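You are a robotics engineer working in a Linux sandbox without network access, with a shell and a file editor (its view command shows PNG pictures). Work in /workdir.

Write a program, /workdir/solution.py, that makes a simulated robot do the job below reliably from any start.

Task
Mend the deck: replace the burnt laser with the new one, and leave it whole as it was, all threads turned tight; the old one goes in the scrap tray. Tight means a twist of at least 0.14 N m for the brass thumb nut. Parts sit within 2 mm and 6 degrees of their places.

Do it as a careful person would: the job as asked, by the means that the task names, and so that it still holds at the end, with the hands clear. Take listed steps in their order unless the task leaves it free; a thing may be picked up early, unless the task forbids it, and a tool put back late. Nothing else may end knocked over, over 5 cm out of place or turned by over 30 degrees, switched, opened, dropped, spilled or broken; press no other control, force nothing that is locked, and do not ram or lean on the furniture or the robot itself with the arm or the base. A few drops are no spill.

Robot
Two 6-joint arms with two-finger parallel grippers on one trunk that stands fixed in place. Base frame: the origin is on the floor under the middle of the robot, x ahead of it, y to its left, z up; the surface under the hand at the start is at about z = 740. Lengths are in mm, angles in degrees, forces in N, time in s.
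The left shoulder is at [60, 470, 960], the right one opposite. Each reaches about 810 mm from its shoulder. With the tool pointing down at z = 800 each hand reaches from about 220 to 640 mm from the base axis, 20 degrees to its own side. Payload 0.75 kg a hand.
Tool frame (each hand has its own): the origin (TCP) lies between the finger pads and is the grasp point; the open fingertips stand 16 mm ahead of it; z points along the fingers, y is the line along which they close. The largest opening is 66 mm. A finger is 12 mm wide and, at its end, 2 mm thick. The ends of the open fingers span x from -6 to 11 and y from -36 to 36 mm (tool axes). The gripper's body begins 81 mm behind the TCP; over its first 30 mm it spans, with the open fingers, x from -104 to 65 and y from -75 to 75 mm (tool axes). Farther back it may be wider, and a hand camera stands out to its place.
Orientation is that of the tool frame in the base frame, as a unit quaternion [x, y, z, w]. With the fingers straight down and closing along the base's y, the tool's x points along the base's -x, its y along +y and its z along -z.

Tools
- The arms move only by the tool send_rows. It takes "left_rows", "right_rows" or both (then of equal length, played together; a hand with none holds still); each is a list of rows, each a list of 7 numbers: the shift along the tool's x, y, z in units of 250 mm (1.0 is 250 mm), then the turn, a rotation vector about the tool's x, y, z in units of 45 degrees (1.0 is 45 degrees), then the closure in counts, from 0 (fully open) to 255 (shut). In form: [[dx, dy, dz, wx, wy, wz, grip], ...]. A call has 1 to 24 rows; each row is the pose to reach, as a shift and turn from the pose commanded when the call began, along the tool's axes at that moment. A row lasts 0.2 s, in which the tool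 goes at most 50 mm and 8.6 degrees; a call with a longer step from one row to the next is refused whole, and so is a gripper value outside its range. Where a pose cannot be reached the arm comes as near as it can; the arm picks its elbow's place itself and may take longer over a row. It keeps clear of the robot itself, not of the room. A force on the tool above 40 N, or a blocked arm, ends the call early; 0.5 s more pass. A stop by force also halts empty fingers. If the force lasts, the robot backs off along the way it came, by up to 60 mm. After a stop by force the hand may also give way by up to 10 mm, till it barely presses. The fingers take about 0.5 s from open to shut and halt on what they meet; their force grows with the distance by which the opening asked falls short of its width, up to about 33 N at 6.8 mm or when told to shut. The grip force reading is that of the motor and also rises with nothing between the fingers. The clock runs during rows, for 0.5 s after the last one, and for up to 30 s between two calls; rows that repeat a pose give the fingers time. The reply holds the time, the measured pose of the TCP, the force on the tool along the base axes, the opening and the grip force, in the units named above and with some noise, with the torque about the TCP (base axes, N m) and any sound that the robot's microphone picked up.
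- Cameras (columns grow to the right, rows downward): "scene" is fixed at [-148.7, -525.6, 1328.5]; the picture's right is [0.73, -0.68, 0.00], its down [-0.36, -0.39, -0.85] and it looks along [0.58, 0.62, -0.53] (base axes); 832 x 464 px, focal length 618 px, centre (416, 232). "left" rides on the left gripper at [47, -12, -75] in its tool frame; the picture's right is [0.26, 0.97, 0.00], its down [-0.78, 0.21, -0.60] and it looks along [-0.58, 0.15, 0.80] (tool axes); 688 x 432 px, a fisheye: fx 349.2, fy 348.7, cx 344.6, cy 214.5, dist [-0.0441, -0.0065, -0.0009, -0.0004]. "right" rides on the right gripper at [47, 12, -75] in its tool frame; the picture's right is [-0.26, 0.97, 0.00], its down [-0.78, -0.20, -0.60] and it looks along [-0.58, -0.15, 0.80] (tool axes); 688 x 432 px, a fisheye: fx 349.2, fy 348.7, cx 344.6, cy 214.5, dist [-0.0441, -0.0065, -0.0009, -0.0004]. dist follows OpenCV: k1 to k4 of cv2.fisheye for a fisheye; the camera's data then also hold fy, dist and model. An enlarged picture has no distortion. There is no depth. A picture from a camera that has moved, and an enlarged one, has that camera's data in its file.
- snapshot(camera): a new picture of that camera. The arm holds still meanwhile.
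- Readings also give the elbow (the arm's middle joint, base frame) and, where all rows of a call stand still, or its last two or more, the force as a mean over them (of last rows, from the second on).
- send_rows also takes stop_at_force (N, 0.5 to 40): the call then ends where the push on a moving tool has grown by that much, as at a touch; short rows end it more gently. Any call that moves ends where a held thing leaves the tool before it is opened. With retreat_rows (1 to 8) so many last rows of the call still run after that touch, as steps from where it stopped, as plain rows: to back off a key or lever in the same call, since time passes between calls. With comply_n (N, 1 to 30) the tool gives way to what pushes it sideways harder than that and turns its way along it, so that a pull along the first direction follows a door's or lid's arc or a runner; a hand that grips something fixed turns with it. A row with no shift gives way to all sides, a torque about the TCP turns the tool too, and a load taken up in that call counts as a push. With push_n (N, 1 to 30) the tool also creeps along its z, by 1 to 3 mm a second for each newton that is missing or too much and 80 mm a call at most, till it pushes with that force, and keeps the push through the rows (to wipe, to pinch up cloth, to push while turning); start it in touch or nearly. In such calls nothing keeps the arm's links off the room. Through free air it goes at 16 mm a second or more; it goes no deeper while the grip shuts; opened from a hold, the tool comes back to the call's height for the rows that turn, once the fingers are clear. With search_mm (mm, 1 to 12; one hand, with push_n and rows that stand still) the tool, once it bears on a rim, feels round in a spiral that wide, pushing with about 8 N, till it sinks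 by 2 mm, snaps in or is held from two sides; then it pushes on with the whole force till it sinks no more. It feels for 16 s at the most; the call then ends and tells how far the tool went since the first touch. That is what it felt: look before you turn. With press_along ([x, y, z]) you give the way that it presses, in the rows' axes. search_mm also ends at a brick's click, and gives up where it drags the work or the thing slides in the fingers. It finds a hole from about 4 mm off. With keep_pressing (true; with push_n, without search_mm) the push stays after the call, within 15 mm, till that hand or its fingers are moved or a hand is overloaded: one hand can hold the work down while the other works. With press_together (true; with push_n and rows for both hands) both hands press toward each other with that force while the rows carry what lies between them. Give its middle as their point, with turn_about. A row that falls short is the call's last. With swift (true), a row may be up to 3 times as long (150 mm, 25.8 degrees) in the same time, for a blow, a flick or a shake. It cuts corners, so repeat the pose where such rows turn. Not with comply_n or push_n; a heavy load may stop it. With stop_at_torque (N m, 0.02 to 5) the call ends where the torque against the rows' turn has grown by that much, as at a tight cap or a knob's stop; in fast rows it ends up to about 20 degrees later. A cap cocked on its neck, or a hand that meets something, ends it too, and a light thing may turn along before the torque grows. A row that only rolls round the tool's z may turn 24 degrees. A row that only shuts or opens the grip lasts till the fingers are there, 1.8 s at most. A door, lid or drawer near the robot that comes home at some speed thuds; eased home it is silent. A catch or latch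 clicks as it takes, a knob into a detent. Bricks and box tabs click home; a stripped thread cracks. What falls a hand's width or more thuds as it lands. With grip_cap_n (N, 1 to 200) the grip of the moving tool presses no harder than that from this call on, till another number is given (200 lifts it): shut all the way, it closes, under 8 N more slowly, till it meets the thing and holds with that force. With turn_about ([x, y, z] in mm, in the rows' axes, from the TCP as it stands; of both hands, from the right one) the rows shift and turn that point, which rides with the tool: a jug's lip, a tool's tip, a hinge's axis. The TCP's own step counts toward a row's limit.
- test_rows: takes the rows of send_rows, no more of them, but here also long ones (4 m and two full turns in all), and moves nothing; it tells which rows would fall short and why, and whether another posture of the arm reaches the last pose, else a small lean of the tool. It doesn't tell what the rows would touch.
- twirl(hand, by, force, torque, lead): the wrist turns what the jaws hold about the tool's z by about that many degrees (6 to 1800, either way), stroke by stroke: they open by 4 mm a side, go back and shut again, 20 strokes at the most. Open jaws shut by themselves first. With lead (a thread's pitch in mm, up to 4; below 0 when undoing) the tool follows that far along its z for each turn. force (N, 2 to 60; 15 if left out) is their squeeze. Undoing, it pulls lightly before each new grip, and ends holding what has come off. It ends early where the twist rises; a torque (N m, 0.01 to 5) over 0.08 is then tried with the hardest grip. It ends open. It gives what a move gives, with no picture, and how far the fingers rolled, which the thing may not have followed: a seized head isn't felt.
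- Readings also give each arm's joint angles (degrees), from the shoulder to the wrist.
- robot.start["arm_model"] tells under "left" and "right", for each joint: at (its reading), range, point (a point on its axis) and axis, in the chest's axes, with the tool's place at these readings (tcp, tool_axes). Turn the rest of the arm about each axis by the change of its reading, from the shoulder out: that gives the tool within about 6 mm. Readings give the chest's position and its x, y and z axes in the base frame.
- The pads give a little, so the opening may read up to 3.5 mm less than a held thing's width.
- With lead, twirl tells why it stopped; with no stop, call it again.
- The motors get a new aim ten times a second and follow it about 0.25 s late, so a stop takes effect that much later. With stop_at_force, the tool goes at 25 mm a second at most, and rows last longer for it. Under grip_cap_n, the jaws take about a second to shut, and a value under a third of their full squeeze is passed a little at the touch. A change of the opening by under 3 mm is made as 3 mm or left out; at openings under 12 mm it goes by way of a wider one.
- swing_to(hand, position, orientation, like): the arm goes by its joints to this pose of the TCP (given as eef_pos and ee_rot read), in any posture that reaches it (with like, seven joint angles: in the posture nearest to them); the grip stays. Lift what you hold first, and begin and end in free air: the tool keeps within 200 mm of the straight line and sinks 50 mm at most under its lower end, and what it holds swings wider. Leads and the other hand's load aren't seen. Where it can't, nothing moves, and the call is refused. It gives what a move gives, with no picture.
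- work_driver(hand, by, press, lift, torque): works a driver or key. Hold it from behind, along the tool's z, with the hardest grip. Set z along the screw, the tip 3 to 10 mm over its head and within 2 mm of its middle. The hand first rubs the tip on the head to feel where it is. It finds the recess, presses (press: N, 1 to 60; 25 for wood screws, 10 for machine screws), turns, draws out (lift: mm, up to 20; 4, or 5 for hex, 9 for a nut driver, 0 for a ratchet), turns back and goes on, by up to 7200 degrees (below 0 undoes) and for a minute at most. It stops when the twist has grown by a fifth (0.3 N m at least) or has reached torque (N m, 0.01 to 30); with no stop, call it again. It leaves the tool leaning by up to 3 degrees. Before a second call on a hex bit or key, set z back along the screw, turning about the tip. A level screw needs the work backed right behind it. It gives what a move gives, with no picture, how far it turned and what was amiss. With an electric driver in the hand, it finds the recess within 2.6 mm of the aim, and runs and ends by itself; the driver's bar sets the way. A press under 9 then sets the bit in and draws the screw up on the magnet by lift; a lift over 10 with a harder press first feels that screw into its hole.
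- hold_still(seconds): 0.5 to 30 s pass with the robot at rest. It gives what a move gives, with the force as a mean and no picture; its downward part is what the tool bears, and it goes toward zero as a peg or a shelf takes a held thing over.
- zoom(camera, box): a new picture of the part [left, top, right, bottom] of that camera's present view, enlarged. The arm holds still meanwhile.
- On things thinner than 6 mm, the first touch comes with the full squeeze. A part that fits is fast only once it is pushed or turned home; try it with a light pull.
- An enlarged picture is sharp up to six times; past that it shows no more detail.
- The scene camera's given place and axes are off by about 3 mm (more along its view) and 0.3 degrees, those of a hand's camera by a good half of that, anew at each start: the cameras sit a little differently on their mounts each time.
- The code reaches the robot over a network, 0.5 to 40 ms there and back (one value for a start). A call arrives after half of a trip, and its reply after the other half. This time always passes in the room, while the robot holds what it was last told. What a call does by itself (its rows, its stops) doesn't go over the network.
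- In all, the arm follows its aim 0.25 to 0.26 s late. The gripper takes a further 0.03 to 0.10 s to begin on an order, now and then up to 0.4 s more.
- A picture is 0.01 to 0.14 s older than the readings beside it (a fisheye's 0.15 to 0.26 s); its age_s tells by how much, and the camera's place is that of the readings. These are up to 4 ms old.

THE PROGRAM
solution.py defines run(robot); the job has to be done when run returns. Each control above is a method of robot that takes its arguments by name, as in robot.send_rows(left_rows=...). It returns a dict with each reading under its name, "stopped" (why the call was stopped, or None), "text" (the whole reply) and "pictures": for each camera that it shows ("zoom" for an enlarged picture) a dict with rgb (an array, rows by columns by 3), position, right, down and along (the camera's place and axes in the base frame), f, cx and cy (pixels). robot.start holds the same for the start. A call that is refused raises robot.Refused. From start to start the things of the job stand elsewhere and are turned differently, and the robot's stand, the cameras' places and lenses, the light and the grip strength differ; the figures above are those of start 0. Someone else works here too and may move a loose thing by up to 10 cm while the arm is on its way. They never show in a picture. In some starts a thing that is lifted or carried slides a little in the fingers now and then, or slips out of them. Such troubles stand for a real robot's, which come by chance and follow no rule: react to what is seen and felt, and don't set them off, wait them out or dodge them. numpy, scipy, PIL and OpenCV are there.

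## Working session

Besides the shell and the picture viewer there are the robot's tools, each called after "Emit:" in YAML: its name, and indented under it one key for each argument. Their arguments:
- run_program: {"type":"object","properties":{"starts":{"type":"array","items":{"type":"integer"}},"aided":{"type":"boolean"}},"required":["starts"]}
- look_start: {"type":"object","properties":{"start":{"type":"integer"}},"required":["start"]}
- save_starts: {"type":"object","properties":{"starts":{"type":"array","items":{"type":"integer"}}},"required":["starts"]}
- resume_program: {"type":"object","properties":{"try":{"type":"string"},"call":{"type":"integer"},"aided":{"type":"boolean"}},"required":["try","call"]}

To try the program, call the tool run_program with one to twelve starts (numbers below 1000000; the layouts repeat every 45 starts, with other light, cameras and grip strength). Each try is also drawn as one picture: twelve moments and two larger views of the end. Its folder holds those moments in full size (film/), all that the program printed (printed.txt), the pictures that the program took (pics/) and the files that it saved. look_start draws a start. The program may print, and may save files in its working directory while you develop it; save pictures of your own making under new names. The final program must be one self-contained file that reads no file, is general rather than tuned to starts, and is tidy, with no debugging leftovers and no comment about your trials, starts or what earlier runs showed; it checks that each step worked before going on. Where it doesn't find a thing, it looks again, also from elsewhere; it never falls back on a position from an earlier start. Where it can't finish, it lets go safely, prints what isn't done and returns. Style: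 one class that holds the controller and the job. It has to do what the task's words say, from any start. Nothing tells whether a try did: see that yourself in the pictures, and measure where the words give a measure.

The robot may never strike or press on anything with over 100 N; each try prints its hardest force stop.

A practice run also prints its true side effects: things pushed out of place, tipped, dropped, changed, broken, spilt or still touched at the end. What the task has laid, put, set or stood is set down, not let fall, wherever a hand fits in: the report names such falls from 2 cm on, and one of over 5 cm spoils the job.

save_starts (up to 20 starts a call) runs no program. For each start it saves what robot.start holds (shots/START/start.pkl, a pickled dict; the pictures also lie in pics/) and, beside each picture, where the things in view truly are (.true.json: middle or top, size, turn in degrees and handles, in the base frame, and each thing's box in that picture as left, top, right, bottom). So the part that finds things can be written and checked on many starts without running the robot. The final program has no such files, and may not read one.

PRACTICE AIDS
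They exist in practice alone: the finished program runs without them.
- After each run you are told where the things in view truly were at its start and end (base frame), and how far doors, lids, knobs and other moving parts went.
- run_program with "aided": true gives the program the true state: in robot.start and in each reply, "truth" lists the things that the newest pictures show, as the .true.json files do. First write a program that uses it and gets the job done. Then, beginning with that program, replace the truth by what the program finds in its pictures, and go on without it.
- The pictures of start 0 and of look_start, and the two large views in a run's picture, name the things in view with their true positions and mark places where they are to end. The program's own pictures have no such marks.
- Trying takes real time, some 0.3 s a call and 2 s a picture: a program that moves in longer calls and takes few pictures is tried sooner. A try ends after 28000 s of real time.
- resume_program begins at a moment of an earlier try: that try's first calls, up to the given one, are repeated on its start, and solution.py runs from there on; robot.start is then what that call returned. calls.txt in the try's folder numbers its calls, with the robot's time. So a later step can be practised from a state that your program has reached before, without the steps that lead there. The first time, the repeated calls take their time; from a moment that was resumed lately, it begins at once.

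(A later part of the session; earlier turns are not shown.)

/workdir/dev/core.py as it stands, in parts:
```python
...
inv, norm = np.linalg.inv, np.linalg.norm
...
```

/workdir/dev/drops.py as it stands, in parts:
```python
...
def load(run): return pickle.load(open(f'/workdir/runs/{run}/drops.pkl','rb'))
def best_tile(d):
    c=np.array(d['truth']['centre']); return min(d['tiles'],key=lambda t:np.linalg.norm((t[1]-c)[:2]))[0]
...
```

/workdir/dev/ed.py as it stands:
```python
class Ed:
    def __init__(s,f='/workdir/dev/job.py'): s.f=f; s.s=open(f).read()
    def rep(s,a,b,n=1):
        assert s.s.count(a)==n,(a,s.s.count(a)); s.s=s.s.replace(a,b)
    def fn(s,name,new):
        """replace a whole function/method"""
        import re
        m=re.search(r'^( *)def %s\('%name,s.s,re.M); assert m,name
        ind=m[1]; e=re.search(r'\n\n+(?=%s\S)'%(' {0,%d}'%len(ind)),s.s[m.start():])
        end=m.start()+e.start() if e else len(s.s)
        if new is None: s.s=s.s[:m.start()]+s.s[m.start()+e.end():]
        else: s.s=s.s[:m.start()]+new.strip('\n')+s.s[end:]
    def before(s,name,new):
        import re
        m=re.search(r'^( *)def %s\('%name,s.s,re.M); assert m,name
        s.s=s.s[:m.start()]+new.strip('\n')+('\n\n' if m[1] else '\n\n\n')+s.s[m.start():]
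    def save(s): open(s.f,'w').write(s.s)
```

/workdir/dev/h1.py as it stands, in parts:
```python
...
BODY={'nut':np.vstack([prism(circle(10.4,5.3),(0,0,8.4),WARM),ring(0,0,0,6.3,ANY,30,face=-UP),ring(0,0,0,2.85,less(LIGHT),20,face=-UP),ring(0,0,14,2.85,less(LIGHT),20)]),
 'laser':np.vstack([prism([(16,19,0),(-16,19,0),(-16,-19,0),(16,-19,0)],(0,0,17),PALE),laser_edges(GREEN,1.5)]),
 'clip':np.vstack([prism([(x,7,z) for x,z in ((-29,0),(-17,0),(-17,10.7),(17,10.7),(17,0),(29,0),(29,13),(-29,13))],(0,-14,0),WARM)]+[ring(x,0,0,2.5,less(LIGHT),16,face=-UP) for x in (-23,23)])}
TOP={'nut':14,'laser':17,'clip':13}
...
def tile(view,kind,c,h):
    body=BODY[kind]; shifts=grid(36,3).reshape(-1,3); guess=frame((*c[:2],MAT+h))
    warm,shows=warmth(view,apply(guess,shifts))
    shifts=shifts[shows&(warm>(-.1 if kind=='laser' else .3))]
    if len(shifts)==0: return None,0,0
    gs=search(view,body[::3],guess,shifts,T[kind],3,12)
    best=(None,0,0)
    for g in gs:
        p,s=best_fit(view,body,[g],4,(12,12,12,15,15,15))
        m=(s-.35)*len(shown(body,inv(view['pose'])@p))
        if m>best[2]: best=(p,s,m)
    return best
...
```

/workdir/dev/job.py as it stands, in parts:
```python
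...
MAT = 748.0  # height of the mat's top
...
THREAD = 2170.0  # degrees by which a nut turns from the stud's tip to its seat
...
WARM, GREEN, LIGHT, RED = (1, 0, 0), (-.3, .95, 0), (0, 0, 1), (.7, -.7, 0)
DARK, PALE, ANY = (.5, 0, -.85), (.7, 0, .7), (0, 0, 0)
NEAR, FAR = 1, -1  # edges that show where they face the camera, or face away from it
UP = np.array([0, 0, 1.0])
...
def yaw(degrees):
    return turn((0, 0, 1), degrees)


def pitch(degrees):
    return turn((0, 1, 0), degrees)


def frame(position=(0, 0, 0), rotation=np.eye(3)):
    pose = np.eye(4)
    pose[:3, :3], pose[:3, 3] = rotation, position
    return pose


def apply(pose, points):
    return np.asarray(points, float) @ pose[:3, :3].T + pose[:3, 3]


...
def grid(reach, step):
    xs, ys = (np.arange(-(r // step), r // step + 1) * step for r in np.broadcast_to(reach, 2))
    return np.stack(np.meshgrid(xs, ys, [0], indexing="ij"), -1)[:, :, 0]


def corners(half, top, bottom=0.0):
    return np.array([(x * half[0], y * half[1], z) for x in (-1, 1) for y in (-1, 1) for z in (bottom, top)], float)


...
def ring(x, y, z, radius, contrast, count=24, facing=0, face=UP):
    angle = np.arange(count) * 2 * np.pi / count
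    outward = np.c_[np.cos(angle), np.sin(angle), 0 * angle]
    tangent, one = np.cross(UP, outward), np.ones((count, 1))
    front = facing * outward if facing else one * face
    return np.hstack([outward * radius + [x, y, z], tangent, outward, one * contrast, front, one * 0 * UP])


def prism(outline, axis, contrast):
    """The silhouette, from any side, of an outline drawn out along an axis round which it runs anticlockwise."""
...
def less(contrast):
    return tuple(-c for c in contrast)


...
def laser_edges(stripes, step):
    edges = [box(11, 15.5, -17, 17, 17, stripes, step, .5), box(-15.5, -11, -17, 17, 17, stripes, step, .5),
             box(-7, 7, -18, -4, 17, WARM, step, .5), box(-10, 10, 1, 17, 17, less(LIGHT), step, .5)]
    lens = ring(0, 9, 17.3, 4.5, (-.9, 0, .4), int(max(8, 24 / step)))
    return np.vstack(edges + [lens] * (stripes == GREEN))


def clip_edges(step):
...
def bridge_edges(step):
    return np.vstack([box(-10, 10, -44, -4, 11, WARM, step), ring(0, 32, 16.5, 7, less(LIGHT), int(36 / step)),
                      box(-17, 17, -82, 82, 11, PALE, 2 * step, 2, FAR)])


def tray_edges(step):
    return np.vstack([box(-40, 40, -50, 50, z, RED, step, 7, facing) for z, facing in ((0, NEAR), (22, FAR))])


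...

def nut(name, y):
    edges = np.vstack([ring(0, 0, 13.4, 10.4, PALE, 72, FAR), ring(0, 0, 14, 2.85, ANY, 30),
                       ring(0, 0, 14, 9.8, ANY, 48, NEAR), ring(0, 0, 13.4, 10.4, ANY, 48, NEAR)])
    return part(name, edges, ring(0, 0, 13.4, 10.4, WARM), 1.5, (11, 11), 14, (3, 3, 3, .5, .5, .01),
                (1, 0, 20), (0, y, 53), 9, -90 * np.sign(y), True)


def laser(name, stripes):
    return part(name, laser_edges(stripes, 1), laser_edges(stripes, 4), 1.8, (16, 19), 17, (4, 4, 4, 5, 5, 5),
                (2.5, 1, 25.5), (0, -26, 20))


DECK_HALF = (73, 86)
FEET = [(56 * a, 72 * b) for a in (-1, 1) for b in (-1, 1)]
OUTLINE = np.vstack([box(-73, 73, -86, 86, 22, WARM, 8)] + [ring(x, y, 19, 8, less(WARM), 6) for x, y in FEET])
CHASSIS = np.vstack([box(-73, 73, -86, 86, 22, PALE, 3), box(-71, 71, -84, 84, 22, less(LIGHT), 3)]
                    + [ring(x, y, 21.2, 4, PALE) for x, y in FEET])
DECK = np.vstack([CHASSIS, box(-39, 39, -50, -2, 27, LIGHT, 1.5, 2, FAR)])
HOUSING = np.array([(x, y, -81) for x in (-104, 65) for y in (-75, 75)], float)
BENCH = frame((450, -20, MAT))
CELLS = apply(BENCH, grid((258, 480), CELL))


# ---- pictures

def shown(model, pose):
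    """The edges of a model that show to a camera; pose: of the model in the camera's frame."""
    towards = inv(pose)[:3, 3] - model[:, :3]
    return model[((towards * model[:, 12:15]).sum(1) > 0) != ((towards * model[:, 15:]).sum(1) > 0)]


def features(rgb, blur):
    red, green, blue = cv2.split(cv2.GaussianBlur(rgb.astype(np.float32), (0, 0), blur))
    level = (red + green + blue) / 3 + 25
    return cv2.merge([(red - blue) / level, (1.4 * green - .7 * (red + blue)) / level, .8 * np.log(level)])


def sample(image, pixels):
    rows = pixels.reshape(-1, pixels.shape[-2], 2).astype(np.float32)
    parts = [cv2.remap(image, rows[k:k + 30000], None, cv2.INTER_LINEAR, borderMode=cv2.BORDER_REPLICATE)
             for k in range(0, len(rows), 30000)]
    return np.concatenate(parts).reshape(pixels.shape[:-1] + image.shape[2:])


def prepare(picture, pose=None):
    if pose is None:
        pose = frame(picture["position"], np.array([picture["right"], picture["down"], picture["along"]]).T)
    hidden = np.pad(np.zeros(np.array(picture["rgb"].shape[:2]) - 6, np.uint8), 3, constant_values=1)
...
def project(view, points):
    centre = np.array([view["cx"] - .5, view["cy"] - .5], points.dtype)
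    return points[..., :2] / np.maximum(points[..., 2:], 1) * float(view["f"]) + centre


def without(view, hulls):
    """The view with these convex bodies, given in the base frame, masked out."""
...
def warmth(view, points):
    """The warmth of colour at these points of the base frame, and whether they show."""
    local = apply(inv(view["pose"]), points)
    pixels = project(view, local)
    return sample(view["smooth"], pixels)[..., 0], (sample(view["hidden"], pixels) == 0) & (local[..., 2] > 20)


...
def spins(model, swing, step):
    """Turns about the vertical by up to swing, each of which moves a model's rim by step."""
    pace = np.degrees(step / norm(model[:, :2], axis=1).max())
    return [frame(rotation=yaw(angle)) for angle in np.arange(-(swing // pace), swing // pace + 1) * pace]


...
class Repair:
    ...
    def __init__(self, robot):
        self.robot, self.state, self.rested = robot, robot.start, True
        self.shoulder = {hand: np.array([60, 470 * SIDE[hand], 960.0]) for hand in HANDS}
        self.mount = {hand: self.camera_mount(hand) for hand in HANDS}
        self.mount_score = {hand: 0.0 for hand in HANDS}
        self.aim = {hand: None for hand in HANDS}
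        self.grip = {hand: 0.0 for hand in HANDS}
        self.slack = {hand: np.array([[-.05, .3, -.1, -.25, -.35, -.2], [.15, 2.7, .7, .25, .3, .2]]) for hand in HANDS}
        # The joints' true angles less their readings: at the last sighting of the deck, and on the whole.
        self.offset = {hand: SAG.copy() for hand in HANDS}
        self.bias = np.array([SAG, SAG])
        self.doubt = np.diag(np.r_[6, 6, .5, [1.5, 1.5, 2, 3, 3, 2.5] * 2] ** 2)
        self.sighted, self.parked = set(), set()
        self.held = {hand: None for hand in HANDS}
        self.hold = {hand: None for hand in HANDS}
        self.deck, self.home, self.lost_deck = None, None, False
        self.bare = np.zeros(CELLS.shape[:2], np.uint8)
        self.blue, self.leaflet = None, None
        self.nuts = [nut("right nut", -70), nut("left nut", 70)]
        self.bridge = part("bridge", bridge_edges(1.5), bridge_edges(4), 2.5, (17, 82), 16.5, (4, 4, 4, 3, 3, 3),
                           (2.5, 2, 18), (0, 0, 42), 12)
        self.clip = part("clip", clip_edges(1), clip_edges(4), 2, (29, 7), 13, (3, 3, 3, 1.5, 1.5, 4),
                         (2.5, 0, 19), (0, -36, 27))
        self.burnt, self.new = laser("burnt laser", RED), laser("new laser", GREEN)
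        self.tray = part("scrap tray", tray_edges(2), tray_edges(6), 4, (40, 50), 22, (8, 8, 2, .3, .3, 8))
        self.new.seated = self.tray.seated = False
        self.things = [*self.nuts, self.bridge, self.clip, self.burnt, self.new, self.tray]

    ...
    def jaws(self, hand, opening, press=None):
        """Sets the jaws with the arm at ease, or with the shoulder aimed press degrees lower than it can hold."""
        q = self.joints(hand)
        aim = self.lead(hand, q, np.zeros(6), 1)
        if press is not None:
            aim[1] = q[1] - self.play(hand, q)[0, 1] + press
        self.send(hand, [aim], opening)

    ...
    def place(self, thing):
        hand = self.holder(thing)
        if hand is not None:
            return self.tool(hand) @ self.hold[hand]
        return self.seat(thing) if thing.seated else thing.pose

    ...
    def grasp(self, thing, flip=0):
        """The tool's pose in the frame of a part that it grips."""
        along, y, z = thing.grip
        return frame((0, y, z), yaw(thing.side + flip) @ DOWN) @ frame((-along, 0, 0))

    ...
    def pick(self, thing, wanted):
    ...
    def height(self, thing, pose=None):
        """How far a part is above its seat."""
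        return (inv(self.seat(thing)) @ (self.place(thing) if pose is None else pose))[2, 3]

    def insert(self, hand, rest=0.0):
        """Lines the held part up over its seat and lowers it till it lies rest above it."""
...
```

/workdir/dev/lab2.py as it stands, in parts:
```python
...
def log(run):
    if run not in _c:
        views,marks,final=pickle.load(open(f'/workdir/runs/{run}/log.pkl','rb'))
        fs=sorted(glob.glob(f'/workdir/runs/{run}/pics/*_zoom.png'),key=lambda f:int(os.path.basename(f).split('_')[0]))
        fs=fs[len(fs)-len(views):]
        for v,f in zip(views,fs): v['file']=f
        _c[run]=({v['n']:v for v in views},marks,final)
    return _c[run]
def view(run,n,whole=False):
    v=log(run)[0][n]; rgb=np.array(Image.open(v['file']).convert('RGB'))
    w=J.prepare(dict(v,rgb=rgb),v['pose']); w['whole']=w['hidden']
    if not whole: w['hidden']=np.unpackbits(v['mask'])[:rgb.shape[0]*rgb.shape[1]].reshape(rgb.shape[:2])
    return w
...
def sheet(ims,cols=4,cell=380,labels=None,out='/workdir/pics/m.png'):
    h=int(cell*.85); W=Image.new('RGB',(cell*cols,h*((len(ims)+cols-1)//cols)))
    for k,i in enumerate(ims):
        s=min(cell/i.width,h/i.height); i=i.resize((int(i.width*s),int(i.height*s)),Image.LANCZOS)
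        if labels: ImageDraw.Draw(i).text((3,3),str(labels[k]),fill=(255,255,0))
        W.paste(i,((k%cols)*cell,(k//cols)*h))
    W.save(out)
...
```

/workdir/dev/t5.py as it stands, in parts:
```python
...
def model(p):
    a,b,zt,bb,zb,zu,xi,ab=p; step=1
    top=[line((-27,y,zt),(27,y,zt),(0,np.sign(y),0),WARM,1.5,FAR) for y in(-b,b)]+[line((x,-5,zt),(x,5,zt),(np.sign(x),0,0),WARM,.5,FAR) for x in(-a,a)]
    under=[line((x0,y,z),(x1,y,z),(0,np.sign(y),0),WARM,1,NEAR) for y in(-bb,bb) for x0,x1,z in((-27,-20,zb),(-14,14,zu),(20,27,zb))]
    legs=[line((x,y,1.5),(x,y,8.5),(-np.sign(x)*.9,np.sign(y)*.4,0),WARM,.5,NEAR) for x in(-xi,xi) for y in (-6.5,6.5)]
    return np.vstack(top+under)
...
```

View /workdir/pics/m.png

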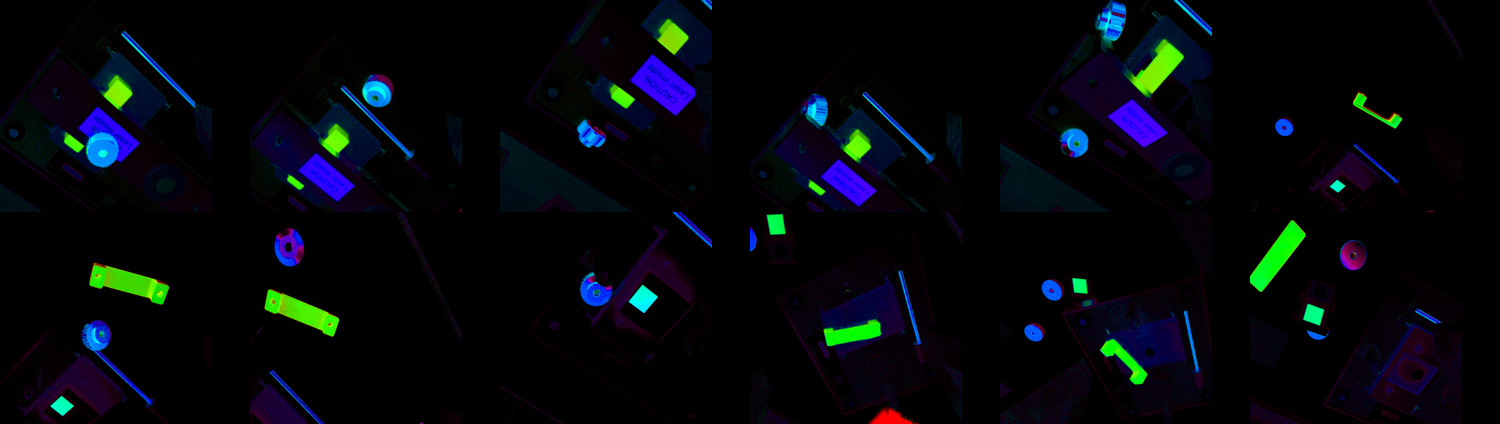

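```bash
cd /workdir && cat > /tmp/n1.py <<'E'
import sys,time; sys.path.insert(0,'/workdir/dev')
from h1 import *
ims=[];ls=[]
def crop(v,p,kind,r):
    c=project(v,apply(inv(v['pose'])@p,[(0,0,TOP[kind]/2)]))[0]; s=v['f']/norm((p-v['pose'])[:3,3])*r
    k=300/(2*s); im=lab2.Image.fromarray(v['rgb']).transform((300,300),lab2.Image.EXTENT,(c[0]-s+.5,c[1]-s+.5,c[0]+s+.5,c[1]+s+.5),lab2.Image.BICUBIC); d=lab2.ImageDraw.Draw(im)
    q=inv(v['pose'])@p
    for x,y in (project(v,apply(q,shown(BODY[kind],q)[:,:3]))-c+s)*k: d.ellipse([x-1,y-1,x+1,y+1],fill=(255,0,255))
    return im
if __name__=='__main__':
  for n in (131,136,139,158):
    v=lab2.view('037_start68',n); c=lab2.log('037_start68')[0][n]['places']['right nut'][:3,3]
    p,s,m=tile(v,'nut',c,10); ims.append(crop(v,p,'nut',18)); ls.append('%d %.0f %.2f'%(n,np.degrees(np.arccos(p[2,2])),s))
  for run,ks,kind in (('041_start70',(0,2,4,10),'nut'),('042_start69',(1,5),'nut'),('042_start69',(0,),'clip'),('040_start68',(8,9),'clip')):
    D=drops.load(run)
    for k in ks:
        v=lab2.view(run,drops.best_tile(D[k])); c=np.array(D[k]['truth']['centre'])
        p,s,m=tile(v,kind,c,c[2]-MAT); ims.append(crop(v,p,kind,18 if kind=='nut' else 40)); ls.append('%d: %.0f %.2f'%(D[k]['truth']['tilt'],np.degrees(np.arccos(p[2,2])),s))
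  lab2.sheet(ims,5,300,ls)
E
python3 /tmp/n1.py
```

```text
Traceback (most recent call last):
  File "/tmp/n1.py", line 13, in <module>
    p,s,m=tile(v,'nut',c,10); ims.append(crop(v,p,'nut',18)); ls.append('%d %.0f %.2f'%(n,np.degrees(np.arccos(p[2,2])),s))
                                         ~~~~^^^^^^^^^^^^^^
  File "/tmp/n1.py", line 5, in crop
    c=project(v,apply(inv(v['pose'])@p,[(0,0,TOP[kind]/2)]))[0]; s=v['f']/norm((p-v['pose'])[:3,3])*r
                      ~~~~~~~~~~~~~~^~
ValueError: matmul: Input operand 1 does not have enough dimensions (has 0, gufunc core with signature (n?,k),(k,m?)->(n?,m?) requires 1)
```

View /workdir/pics/m.png

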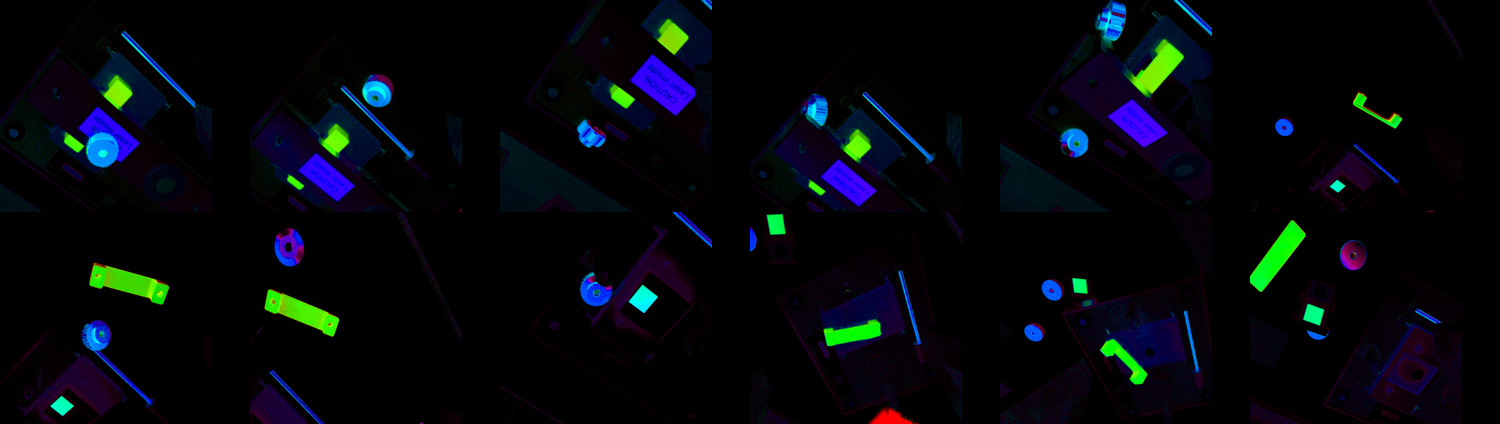

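```bash
cd /workdir && sed -i 's/    best=(None,0,0)/    best=(None,0,-99)/' dev/h1.py && python3 /tmp/n1.py && cp /tmp/n1.py dev/n1.py
```

```text
(no output)
```

View /workdir/pics/m.png

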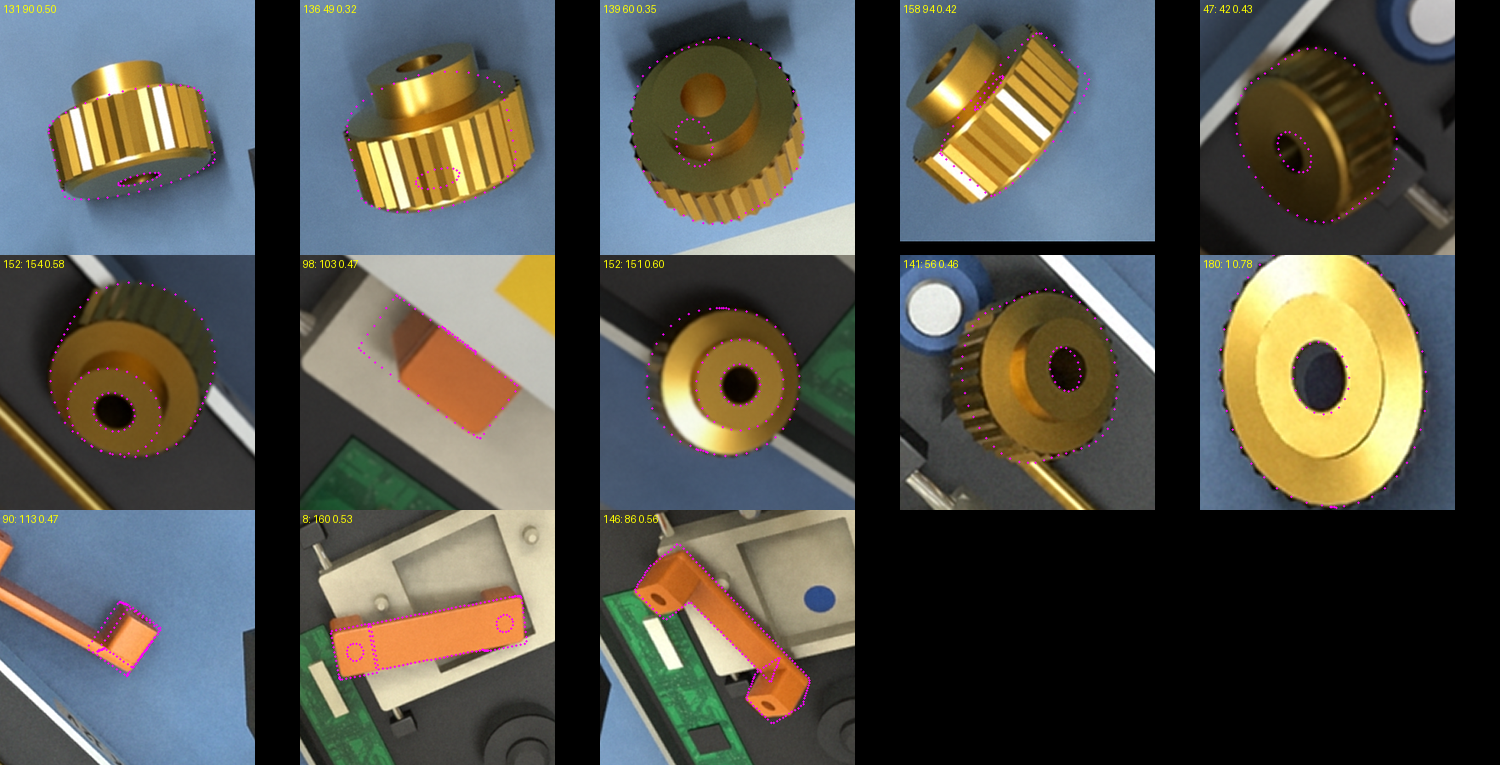

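```bash
cd /workdir && cat > /tmp/r.py <<'E'
import sys; sys.path.insert(0,'/workdir/dev')
from job import *
import lab2, drops
ims=[]
for run,k in (('040_start68',0),('040_start68',8),('040_start68',6)):
    d=drops.load(run)[k]; deck=lab2.log(run)[0][d['wide']]['deck']
    n=min(d['tiles'],key=lambda t:norm((t[1]-deck[:3,3])[:2]))[0]; v=lab2.view(run,n)
    g=grid((95,95),.4)+[0,0,22]; px=project(v,apply(inv(v['pose'])@deck,g))
    im=lab2.Image.fromarray(np.clip(sample(v['rgb'],px)*1.5,0,255).astype(np.uint8)); dr=lab2.ImageDraw.Draw(im)
    for t in range(-80,81,20):
        dr.text((237+t*2.5-8,0),str(t),fill=(255,255,0)); dr.text((0,237+t*2.5-5),str(t),fill=(255,255,0))
        for u in range(-80,81,20): dr.ellipse([236+t*2.5,236+u*2.5,238+t*2.5,238+u*2.5],fill=(255,0,255))
    print((inv(deck)@v['pose'])[:3,3]); ims.append(im)
W=lab2.Image.new('RGB',(475*3,475)); [W.paste(i,(475*k,0)) for k,i in enumerate(ims)]; W.save('/workdir/pics/m.png')
E
python3 /tmp/r.py
```

```text
[-76.40590862 -68.71151129 270.63871566]
[ -11.93921014 -105.96557598  272.77737182]
[ 23.55291235 -91.20343449 271.72010085]
```

View /workdir/pics/m.png

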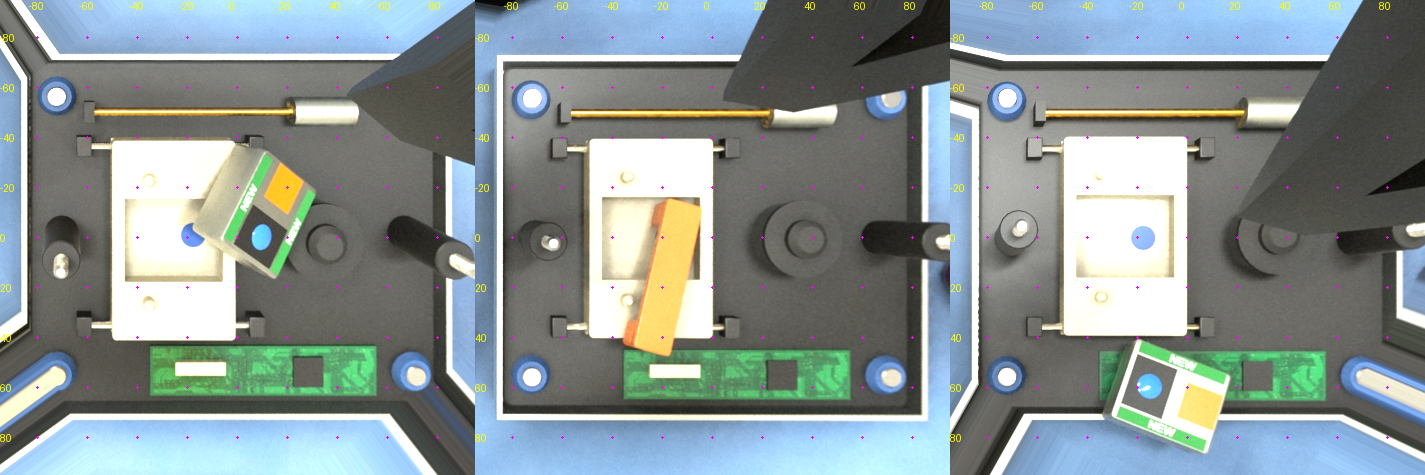

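```bash
cd /workdir && python3 - <<'E'
import sys; sys.path.insert(0,'dev')
from ed import Ed
e=Ed()
e.rep('''def frame(position''','''def angle_between(a, b):
    return np.degrees(np.arctan2(norm(np.cross(a, b)), np.dot(a, b)))


def tilt(pose):
    return angle_between(pose[:3, 2], UP)


def crossing(rays):
    """The point nearest to lines that are given by two points each."""
    across = [np.eye(3) - np.outer(b - a, b - a) / norm(b - a) ** 2 for a, b in rays]
    return np.linalg.solve(sum(across), sum(matrix @ a for matrix, (a, _) in zip(across, rays)))


def frame(position''')
# ---- parts
e.fn('part','''
def walls(x, y, top):
    """A rim as blocks, each given by its middle, its half width and length and its height."""
    return [block for side in (-1, 1) for block in ((x * side, 0, 1.5, y, top), (0, y * side, x, 1.5, top))]


def part(name, edges, rough, step, half, top, doubt, **details):
    """A thing of the job, in its own frame: the origin lies in the middle of its underside.

    edges and rough: its fine and coarse models from above; step: the pace of a search for it; doubt: how far a fit
    may shift and turn it; body: its model from all sides; hues: the range of its colour; grip: the TCP's place on
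    it; side: the turn of the tool that grips it; seat: its place in the deck; entry: the height at which it enters
    there; turned: how far a nut is screwed on.
    """
    usual = dict(hues=None, side=90, entry=7, round=False, blocks=[(0, 0, *half, top)], turned=THREAD, seated=True)
    return SimpleNamespace(name=name, edges=edges, rough=rough, step=step, half=half, top=top, doubt=doubt,
                           pose=None, near=None, **{**usual, **details})
''')
e.fn('nut','''
def nut(name, y):
    edges = np.vstack([ring(0, 0, 13.4, 10.4, PALE, 72, FAR), ring(0, 0, 14, 2.85, ANY, 30),
                       ring(0, 0, 14, 9.8, ANY, 48, NEAR), ring(0, 0, 13.4, 10.4, ANY, 48, NEAR)])
    body = np.vstack([prism(ring(0, 0, 6.2, 10.5, ANY, 20)[:, :3], (0, 0, 7.4), WARM),
                      prism(ring(0, 0, 0, 6.4, ANY, 12)[:, :3], (0, 0, 4), WARM),
                      ring(0, 0, 0, 2.85, less(LIGHT), face=-UP), ring(0, 0, 14, 2.85, less(LIGHT))])
    return part(name, edges, ring(0, 0, 13.4, 10.4, WARM), 1.5, (11, 11), 14, (3, 3, 3, .5, .5, .01), body=body,
                hues=(0, 60), grip=(1, 0, 20), side=-90 * np.sign(y), seat=(0, y, 53), entry=9, round=True)
''')
e.fn('laser','''
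def laser(name, stripes):
    body = np.vstack([cuboid(16, 19, 17, ANY), laser_edges(stripes, 1.3)])
    return part(name, laser_edges(stripes, 1), laser_edges(stripes, 4), 1.8, (16, 19), 17, (4, 4, 4, 5, 5, 5),
                body=body, grip=(2.5, 1, 25.5), seat=(0, -26, 20))


def clip():
    profile = ((-29, 0), (-17, 0), (-17, 10.7), (17, 10.7), (17, 0), (29, 0), (29, 13), (-29, 13))
    holes = [ring(x, 0, 0, 2.5, less(LIGHT), 16, face=-UP) for x in (-23.5, 23.5)]
    body = np.vstack([prism([(x, 7, z) for x, z in profile], (0, -14, 0), WARM), *holes])
    return part("clip", clip_edges(1), clip_edges(4), 2, (29, 7), 13, (3, 3, 3, 1.5, 1.5, 4), body=body,
                hues=(-24, 2), grip=(2.5, 0, 19), seat=(0, -36, 27))


def bridge():
    body = np.vstack([cuboid(17, 82, 11, ANY)[::2], bridge_edges(1.3)])
    return part("bridge", bridge_edges(1.5), bridge_edges(4), 2.5, (17, 82), 16.5, (4, 4, 4, 3, 3, 3), body=body,
                blocks=[(0, 0, 17, 82, 11), (0, 32, 12, 12, 16.5)], grip=(2.5, 2, 18), seat=(0, 0, 42), entry=12)


def tray():
    return part("scrap tray", tray_edges(2), tray_edges(6), 4, (40, 50), 22, (8, 8, 2, .3, .3, 8),
                blocks=walls(39, 49, 22), seated=False)


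def middle(thing, pose):
    return apply(pose, (0, 0, thing.top / 2))


def breadth(thing, grasp):
    """How wide a part is between the fingers; grasp: the tool's pose in the part's frame."""
    return 2 * thing.half[int(abs(grasp[1, 1]) > abs(grasp[0, 1]))]


def sideways(thing):
    """The directions in which a part has faces to be gripped by or to lie on."""
    return [yaw(angle)[:, 0] for angle in range(0, 360, 30 if thing.round else 90)]


def tumbles(thing, step):
    """All the ways in which a part may lie, as turns about its middle."""
    turns = []
    for lean in range(0, 181, 20) if max(thing.half) < 50 else (0, 12, 24):
        count = 1 if thing.round else int(1 + 14 * np.sin(np.radians(lean)))
        turns += [spin @ frame(rotation=pitch(lean) @ yaw(360 * way / count)) @ frame((0, 0, -thing.top / 2))
                  for way in range(count) for spin in spins(thing.body, 180, step)]
    return np.array(turns)


def laid(thing, rotation, down):
    """The pose on the level of a part that is tipped from this rotation till its own direction down points down."""
    tip = Rotation.align_vectors([-UP], [rotation @ down])[0].as_matrix()
    pose = frame(rotation=tip @ rotation)
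    return frame((*-middle(thing, pose)[:2], -apply(pose, thing.body[:, :3])[:, 2].min())) @ pose


def makeshifts(thing, place):
    """Tool poses that grip a part however it lies, each with what it costs in depth of grip and slope of the jaws."""
    for closing in (place[:3, :3] @ side for side in sideways(thing)):
        slope = abs(90 - angle_between(closing, UP))
        if slope < 35:
            across = np.cross(UP, closing) / norm(np.cross(UP, closing))
            for lean in (-20, -10, 0, 10, 20, 32):
                rotation = np.c_[across, closing, np.cross(across, closing)] @ pitch(lean)
                for depth in (5, 2, -1):
                    pose = frame(apply(place, (0, 0, 9.5)), rotation) @ frame((-3, 0, depth - 15))
                    if breadth(thing, inv(place) @ pose) < 60:
                        yield .5 * slope + 2 * (5 - depth), pose


def fingers(opening):
    """Points on both fingers, in the tool's frame."""
    return np.array([(x, side * (opening / 2 + y), 15 - back) for back in (0, 5, 11, 19, 29, 41, 55) for side in (-1, 1)
                     for x in (-1.3 - .35 * back, 3.6, 8.5 + .2 * back) for y in (0, 2.4 + .43 * back)])
''')
e.before('less','''
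def cuboid(x, y, z, contrast):
    return prism([(x, y, 0), (-x, y, 0), (-x, -y, 0), (x, -y, 0)], (0, 0, z), contrast)
''')
e.rep('''HOUSING = np.array([(x, y, -81) for x in (-104, 65) for y in (-75, 75)], float)''',
'''DECK_BLOCKS = [*walls(72, 85, 22), (0, 0, 73, 86, 18), (0, -26, 39, 24, 27), (-50, -6, 4, 54, 26), (0, 32, 14, 14, 33),
               (0, -70, 7, 7, 62), (0, 70, 7, 7, 62), (-24, -36, 3, 3, 34), (24, -36, 3, 3, 34)]
HOUSING = np.array([(x, y, -81) for x in np.linspace(-104, 65, 6) for y in np.linspace(-75, 75, 6)])''')
e.rep('''        self.bridge = part("bridge", bridge_edges(1.5), bridge_edges(4), 2.5, (17, 82), 16.5, (4, 4, 4, 3, 3, 3),
                           (2.5, 2, 18), (0, 0, 42), 12)
        self.clip = part("clip", clip_edges(1), clip_edges(4), 2, (29, 7), 13, (3, 3, 3, 1.5, 1.5, 4),
                         (2.5, 0, 19), (0, -36, 27))
        self.burnt, self.new = laser("burnt laser", RED), laser("new laser", GREEN)
        self.tray = part("scrap tray", tray_edges(2), tray_edges(6), 4, (40, 50), 22, (8, 8, 2, .3, .3, 8))
        self.new.seated = self.tray.seated = False
''','''        self.bridge, self.clip, self.tray = bridge(), clip(), tray()
        self.burnt, self.new = laser("burnt laser", RED), laser("new laser", GREEN)
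        self.new.seated = False
        self.random, self.setbacks = np.random.default_rng(0), 0
''')
# ---- pictures
e.fn('search','''
def rate(view, model, guess, shifts, turns, step):
    """For each turn (rows) and shift of guess: how much of a model's edges the picture bears out, and how much shows."""
    pose = inv(view["pose"]) @ guess
    scale = view["f"] / np.median(norm(apply(pose, shifts), axis=1))
    image = cv2.GaussianBlur(view["smooth"], (0, 0), max(.3, .33 * step * scale))
    clear = (1 - view["hidden"]).astype(np.float32)
    moved = (shifts @ pose[:3, :3].T).astype(np.float32)[:, None]
    support, length = [], []
    for turned in turns:
        central = pose @ frame(shifts.mean(0)) @ turned
        edges, ray = shown(model, central), inv(central)[:3, 3] / norm(central[:3, 3])
        sides = [apply(pose @ turned, edges[:, :3] + side * edges[:, 6:9]) for side in (-.8 * step, .8 * step)]
        inner, outer = (project(view, moved + points.astype(np.float32)) for points in sides)
        fall, weights = sample(image, inner) - sample(image, outer), edges[:, 9:12].astype(np.float32)
        contrast, free = np.einsum("sek,ek->se", fall, weights), ~weights.any(1)
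        contrast[:, free] = .6 * np.sqrt(np.einsum("sek,sek->se", fall[:, free], fall[:, free]))
        seen = sample(clear, inner) * sample(clear, outer) * np.sqrt(1.001 - (edges[:, 3:6] @ ray) ** 2)
        support.append((np.clip(contrast / .3, -1, 1) * seen).sum(1))
        length.append(seen.sum(1))
    return np.array(support), np.array(length)


def search(view, model, guess, shifts, turns, step, count=4):
    """The likeliest poses of a model among these shifts and turns of guess."""
    shifts, turns = shifts.reshape(-1, 3), np.array(turns)
    support, length = rate(view, model, guess, shifts, turns, step)
    scores, found, rim = support / (length + .25 * length.max() + 1), [], norm(model[:, :2], axis=1).max()
    for _ in range(count):
        t, s = np.unravel_index(scores.argmax(), scores.shape)
        if scores[t, s] > 0:
            found.append(guess @ frame(shifts[s]) @ turns[t])
        alike = rim * norm((turns - turns[t])[:, :3, :3], axis=(1, 2)) < 3.5 * step
        scores[np.ix_(alike, norm(shifts - shifts[s], axis=1) < 2.5 * step)] = 0
    return found


def tinted(view, thing):
    """The view with only the part's own colour left warm."""
    if thing.hues is None:
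        return view
    warm, green, light = cv2.split(view["smooth"])
    hue = np.degrees(np.arctan2(green, warm))
    own = np.clip(np.minimum(hue - thing.hues[0], thing.hues[1] - hue) / 6 + .5, 0, 1)
    return dict(view, smooth=cv2.merge([np.where(warm > 0, np.minimum(warm, .45) * own, np.maximum(warm, -.3)), green, light]))


def suspects(view, thing, points):
    """The places among these where a part, however it lies, is most likely to be."""
    tiles, turns, best = points[:, :2] // 70 @ [100, 1], tumbles(thing, 4.5), []
    for tile in np.unique(tiles):
        support, length = rate(view, thing.body[::4], frame(), points[tiles == tile], turns, 3.5)
        best += zip((support - .3 * length).max(0), points[tiles == tile])
    found = []
    for _, point in sorted(best, key=lambda entry: -entry[0]):
        if len(found) < 3 and all(norm(point - other) > 30 for other in found):
            found.append(point)
    return found


def recognise(views, thing, point, random):
    """The pose near a point that best explains a part's outline in several views, and how well it does so."""
    turns = tumbles(thing, 4)
    for step, reach, stride, spread in ((3.5, 32, 4, 9), (2.2, 9, 2, 6), (1.5, 5, 1, 3), (1, 4, 1, 0)):
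        shifts = grid(reach, step).reshape(-1, 3)
        rates = [rate(view, thing.body[::stride], frame(point), shifts, turns, step) for view in views]
        merits = [support - .25 * length for support, length in rates]
        order = np.argsort(-sum(merit.max(1) for merit in merits))
        picks = [(order[0], merit[order[0]].argmax()) for merit in merits]
        point = crossing([(view["pose"][:3, 3], point + shifts[pick[1]]) for view, pick in zip(views, picks)])
        best, jitter = turns[order[0]], Rotation.from_rotvec(random.normal(0, spread, (10, 3)), degrees=True).as_matrix()
        turns = np.array([frame(rotation=nudge) @ one for one in turns[order[:30]] for nudge in (np.eye(3), *jitter)])
    support, length = np.sum([(support[pick], length[pick]) for (support, length), pick in zip(rates, picks)], 0)
    pose = frame(point) @ best
    if thing.round:
        pose = pose @ frame(rotation=yaw(np.degrees(np.arctan2(pose[2, 1], pose[2, 0]))))
    return pose, support / (length + 20)
''')
e.save()
E
cat > dev/h2.py <<'E'
import sys,time; sys.path.insert(0,'/workdir/dev')
from job import *
import lab2, drops
np.set_printoptions(precision=2,suppress=True,linewidth=200)
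TH={'nut':nut('nut',70),'laser':laser('laser',GREEN),'clip':clip(),'bridge':bridge()}
for run in sys.argv[1:]:
    for k,d in enumerate(drops.load(run)):
        if not d['truth']: continue
        kind=d['name'].split()[-1]; th=TH[kind]; t0=time.time(); n=d['wide']
        v=lab2.view(run,n); places=lab2.log(run)[0][n]['places']; things={t.name:t for t in lab2.log(run)[2]['things']}
        v=tinted(without(v,[apply(p,corners(np.add(things[nm].half,1),things[nm].top)) for nm,p in places.items() if p is not None and nm!=d['name'] and nm!='scrap tray' and (p[2,3]<MAT+8 or nm.split()[-1]==kind)]),th)
        pts=apply(BENCH,grid((258,480),3.5)).reshape(-1,3)+[0,0,20]; warm,shows=warmth(v,pts)
        pts=pts[shows&(warm>(.2 if th.hues else -.2))&(norm((pts-d['at'])[:,:2],axis=1)<(400 if th.round else 130))&(pts[:,0]<485)]
        tc=np.array(d['truth']['centre']); cam=v['pose'][:3,3]; tc=cam+(tc-cam)*(MAT+20-cam[2])/(tc[2]-cam[2])
        print(run[:3],k,kind,d['truth'].get('tilt'),len(pts),[int(norm(p-tc)) for p in suspects(v,th,pts)],'%.0fs'%(time.time()-t0),flush=True)
E
python3 dev/h2.py 040_start68 > /tmp/a.txt & python3 dev/h2.py 041_start70 042_start69; wait; cat /tmp/a.txt
```

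```text
Traceback (most recent call last):
  File "/workdir/dev/h2.py", line 12, in <module>
    pts=apply(BENCH,grid((258,480),3.5)).reshape(-1,3)+[0,0,20]; warm,shows=warmth(v,pts)
                                                                            ~~~~~~^^^^^^^
  File "/workdir/dev/job.py", line 350, in warmth
    return sample(view["smooth"], pixels)[..., 0], (sample(view["hidden"], pixels) == 0) & (local[..., 2] > 20)
           ~~~~~~^^^^^^^^^^^^^^^^^^^^^^^^
  File "/workdir/dev/job.py", line 320, in sample
    parts = [cv2.remap(image, rows[k:k + 30000], None, cv2.INTER_LINEAR, borderMode=cv2.BORDER_REPLICATE)
             ~~~~~~~~~^^^^^^^^^^^^^^^^^^^^^^^^^^^^^^^^^^^^^^^^^^^^^^^^^^^^^^^^^^^^^^^^^^^^^^^^^^^^^^^^^^^
cv2.error: OpenCV(4.12.0) /io/opencv/modules/imgproc/src/imgwarp.cpp:1713: error: (-215:Assertion failed) dst.cols < SHRT_MAX && dst.rows < SHRT_MAX && src.cols < SHRT_MAX && src.rows < SHRT_MAX in function 'remap'

Traceback (most recent call last):
  File "/workdir/dev/h2.py", line 12, in <module>
    pts=apply(BENCH,grid((258,480),3.5)).reshape(-1,3)+[0,0,20]; warm,shows=warmth(v,pts)
                                                                            ~~~~~~^^^^^^^
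  File "/workdir/dev/job.py", line 350, in warmth
    return sample(view["smooth"], pixels)[..., 0], (sample(view["hidden"], pixels) == 0) & (local[..., 2] > 20)
           ~~~~~~^^^^^^^^^^^^^^^^^^^^^^^^
  File "/workdir/dev/job.py", line 320, in sample
    parts = [cv2.remap(image, rows[k:k + 30000], None, cv2.INTER_LINEAR, borderMode=cv2.BORDER_REPLICATE)
             ~~~~~~~~~^^^^^^^^^^^^^^^^^^^^^^^^^^^^^^^^^^^^^^^^^^^^^^^^^^^^^^^^^^^^^^^^^^^^^^^^^^^^^^^^^^^
cv2.error: OpenCV(4.12.0) /io/opencv/modules/imgproc/src/imgwarp.cpp:1713: error: (-215:Assertion failed) dst.cols < SHRT_MAX && dst.rows < SHRT_MAX && src.cols < SHRT_MAX && src.rows < SHRT_MAX in function 'remap'
```

```bash
cd /workdir && sed -i 's/grid((258,480),3.5)).reshape(-1,3)+/grid((258,480),3.5))+/; s/norm((pts-d\[.at.\])\[:,:2\],axis=1)/norm((pts-d["at"])[...,:2],axis=2)/; s/pts\[:,0\]<485/pts[...,0]<485/' dev/h2.py; python3 dev/h2.py 040_start68 > /tmp/a.txt & python3 dev/h2.py 041_start70 042_start69; wait; cat /tmp/a.txt
```

```text
041 0 nut 47 182 [3, 68, 92] 0s
041 1 nut 0 153 [6, 26, 84] 0s
041 2 nut 152 176 [3, 84, 77] 0s
041 3 nut 180 124 [0, 169, 151] 0s
041 4 nut 98 149 [1, 57, 67] 0s
041 5 nut 111 162 [1, 56, 84] 0s
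041 6 nut 0 216 [77, 5, 59] 0s
041 7 nut 0 188 [107, 140, 80] 0s
041 8 nut 6 183 [88, 8, 26] 0s
041 9 nut 0 165 [5, 40, 130] 0s
041 10 nut 152 189 [2, 89, 40] 0s
041 11 nut 43 190 [1, 86, 41] 0s
041 12 nut 90 196 [1, 183, 244] 0s
041 13 nut 0 165 [2, 47, 79] 0s
042 0 clip 90 50 [9, 26, 117] 2s
042 1 nut 141 98 [5, 78, 74] 0s
042 2 nut 121 57 [2, 210, 259] 0s
042 3 nut 43 86 [4, 65, 69] 0s
042 4 nut 90 57 [153, 224, 178] 0s
042 5 nut 180 86 [3, 151, 144] 0s
042 6 nut 180 71 [6, 107, 64] 0s
040 0 laser 26 2182 [1, 66, 93] 32s
040 1 laser 142 1806 [147, 82, 112] 26s
040 2 laser 41 1547 [11, 138, 61] 22s
040 3 laser 90 1472 [89, 93, 45] 22s
040 4 laser 180 1459 [3, 128, 167] 22s
040 5 laser 0 1519 [4, 131, 162] 23s
040 6 laser 13 1877 [2, 38, 38] 27s
040 7 laser 0 1486 [1, 110, 111] 21s
040 8 clip 8 110 [4, 119, 27] 3s
040 9 clip 146 127 [21, 73, 15] 3s
```

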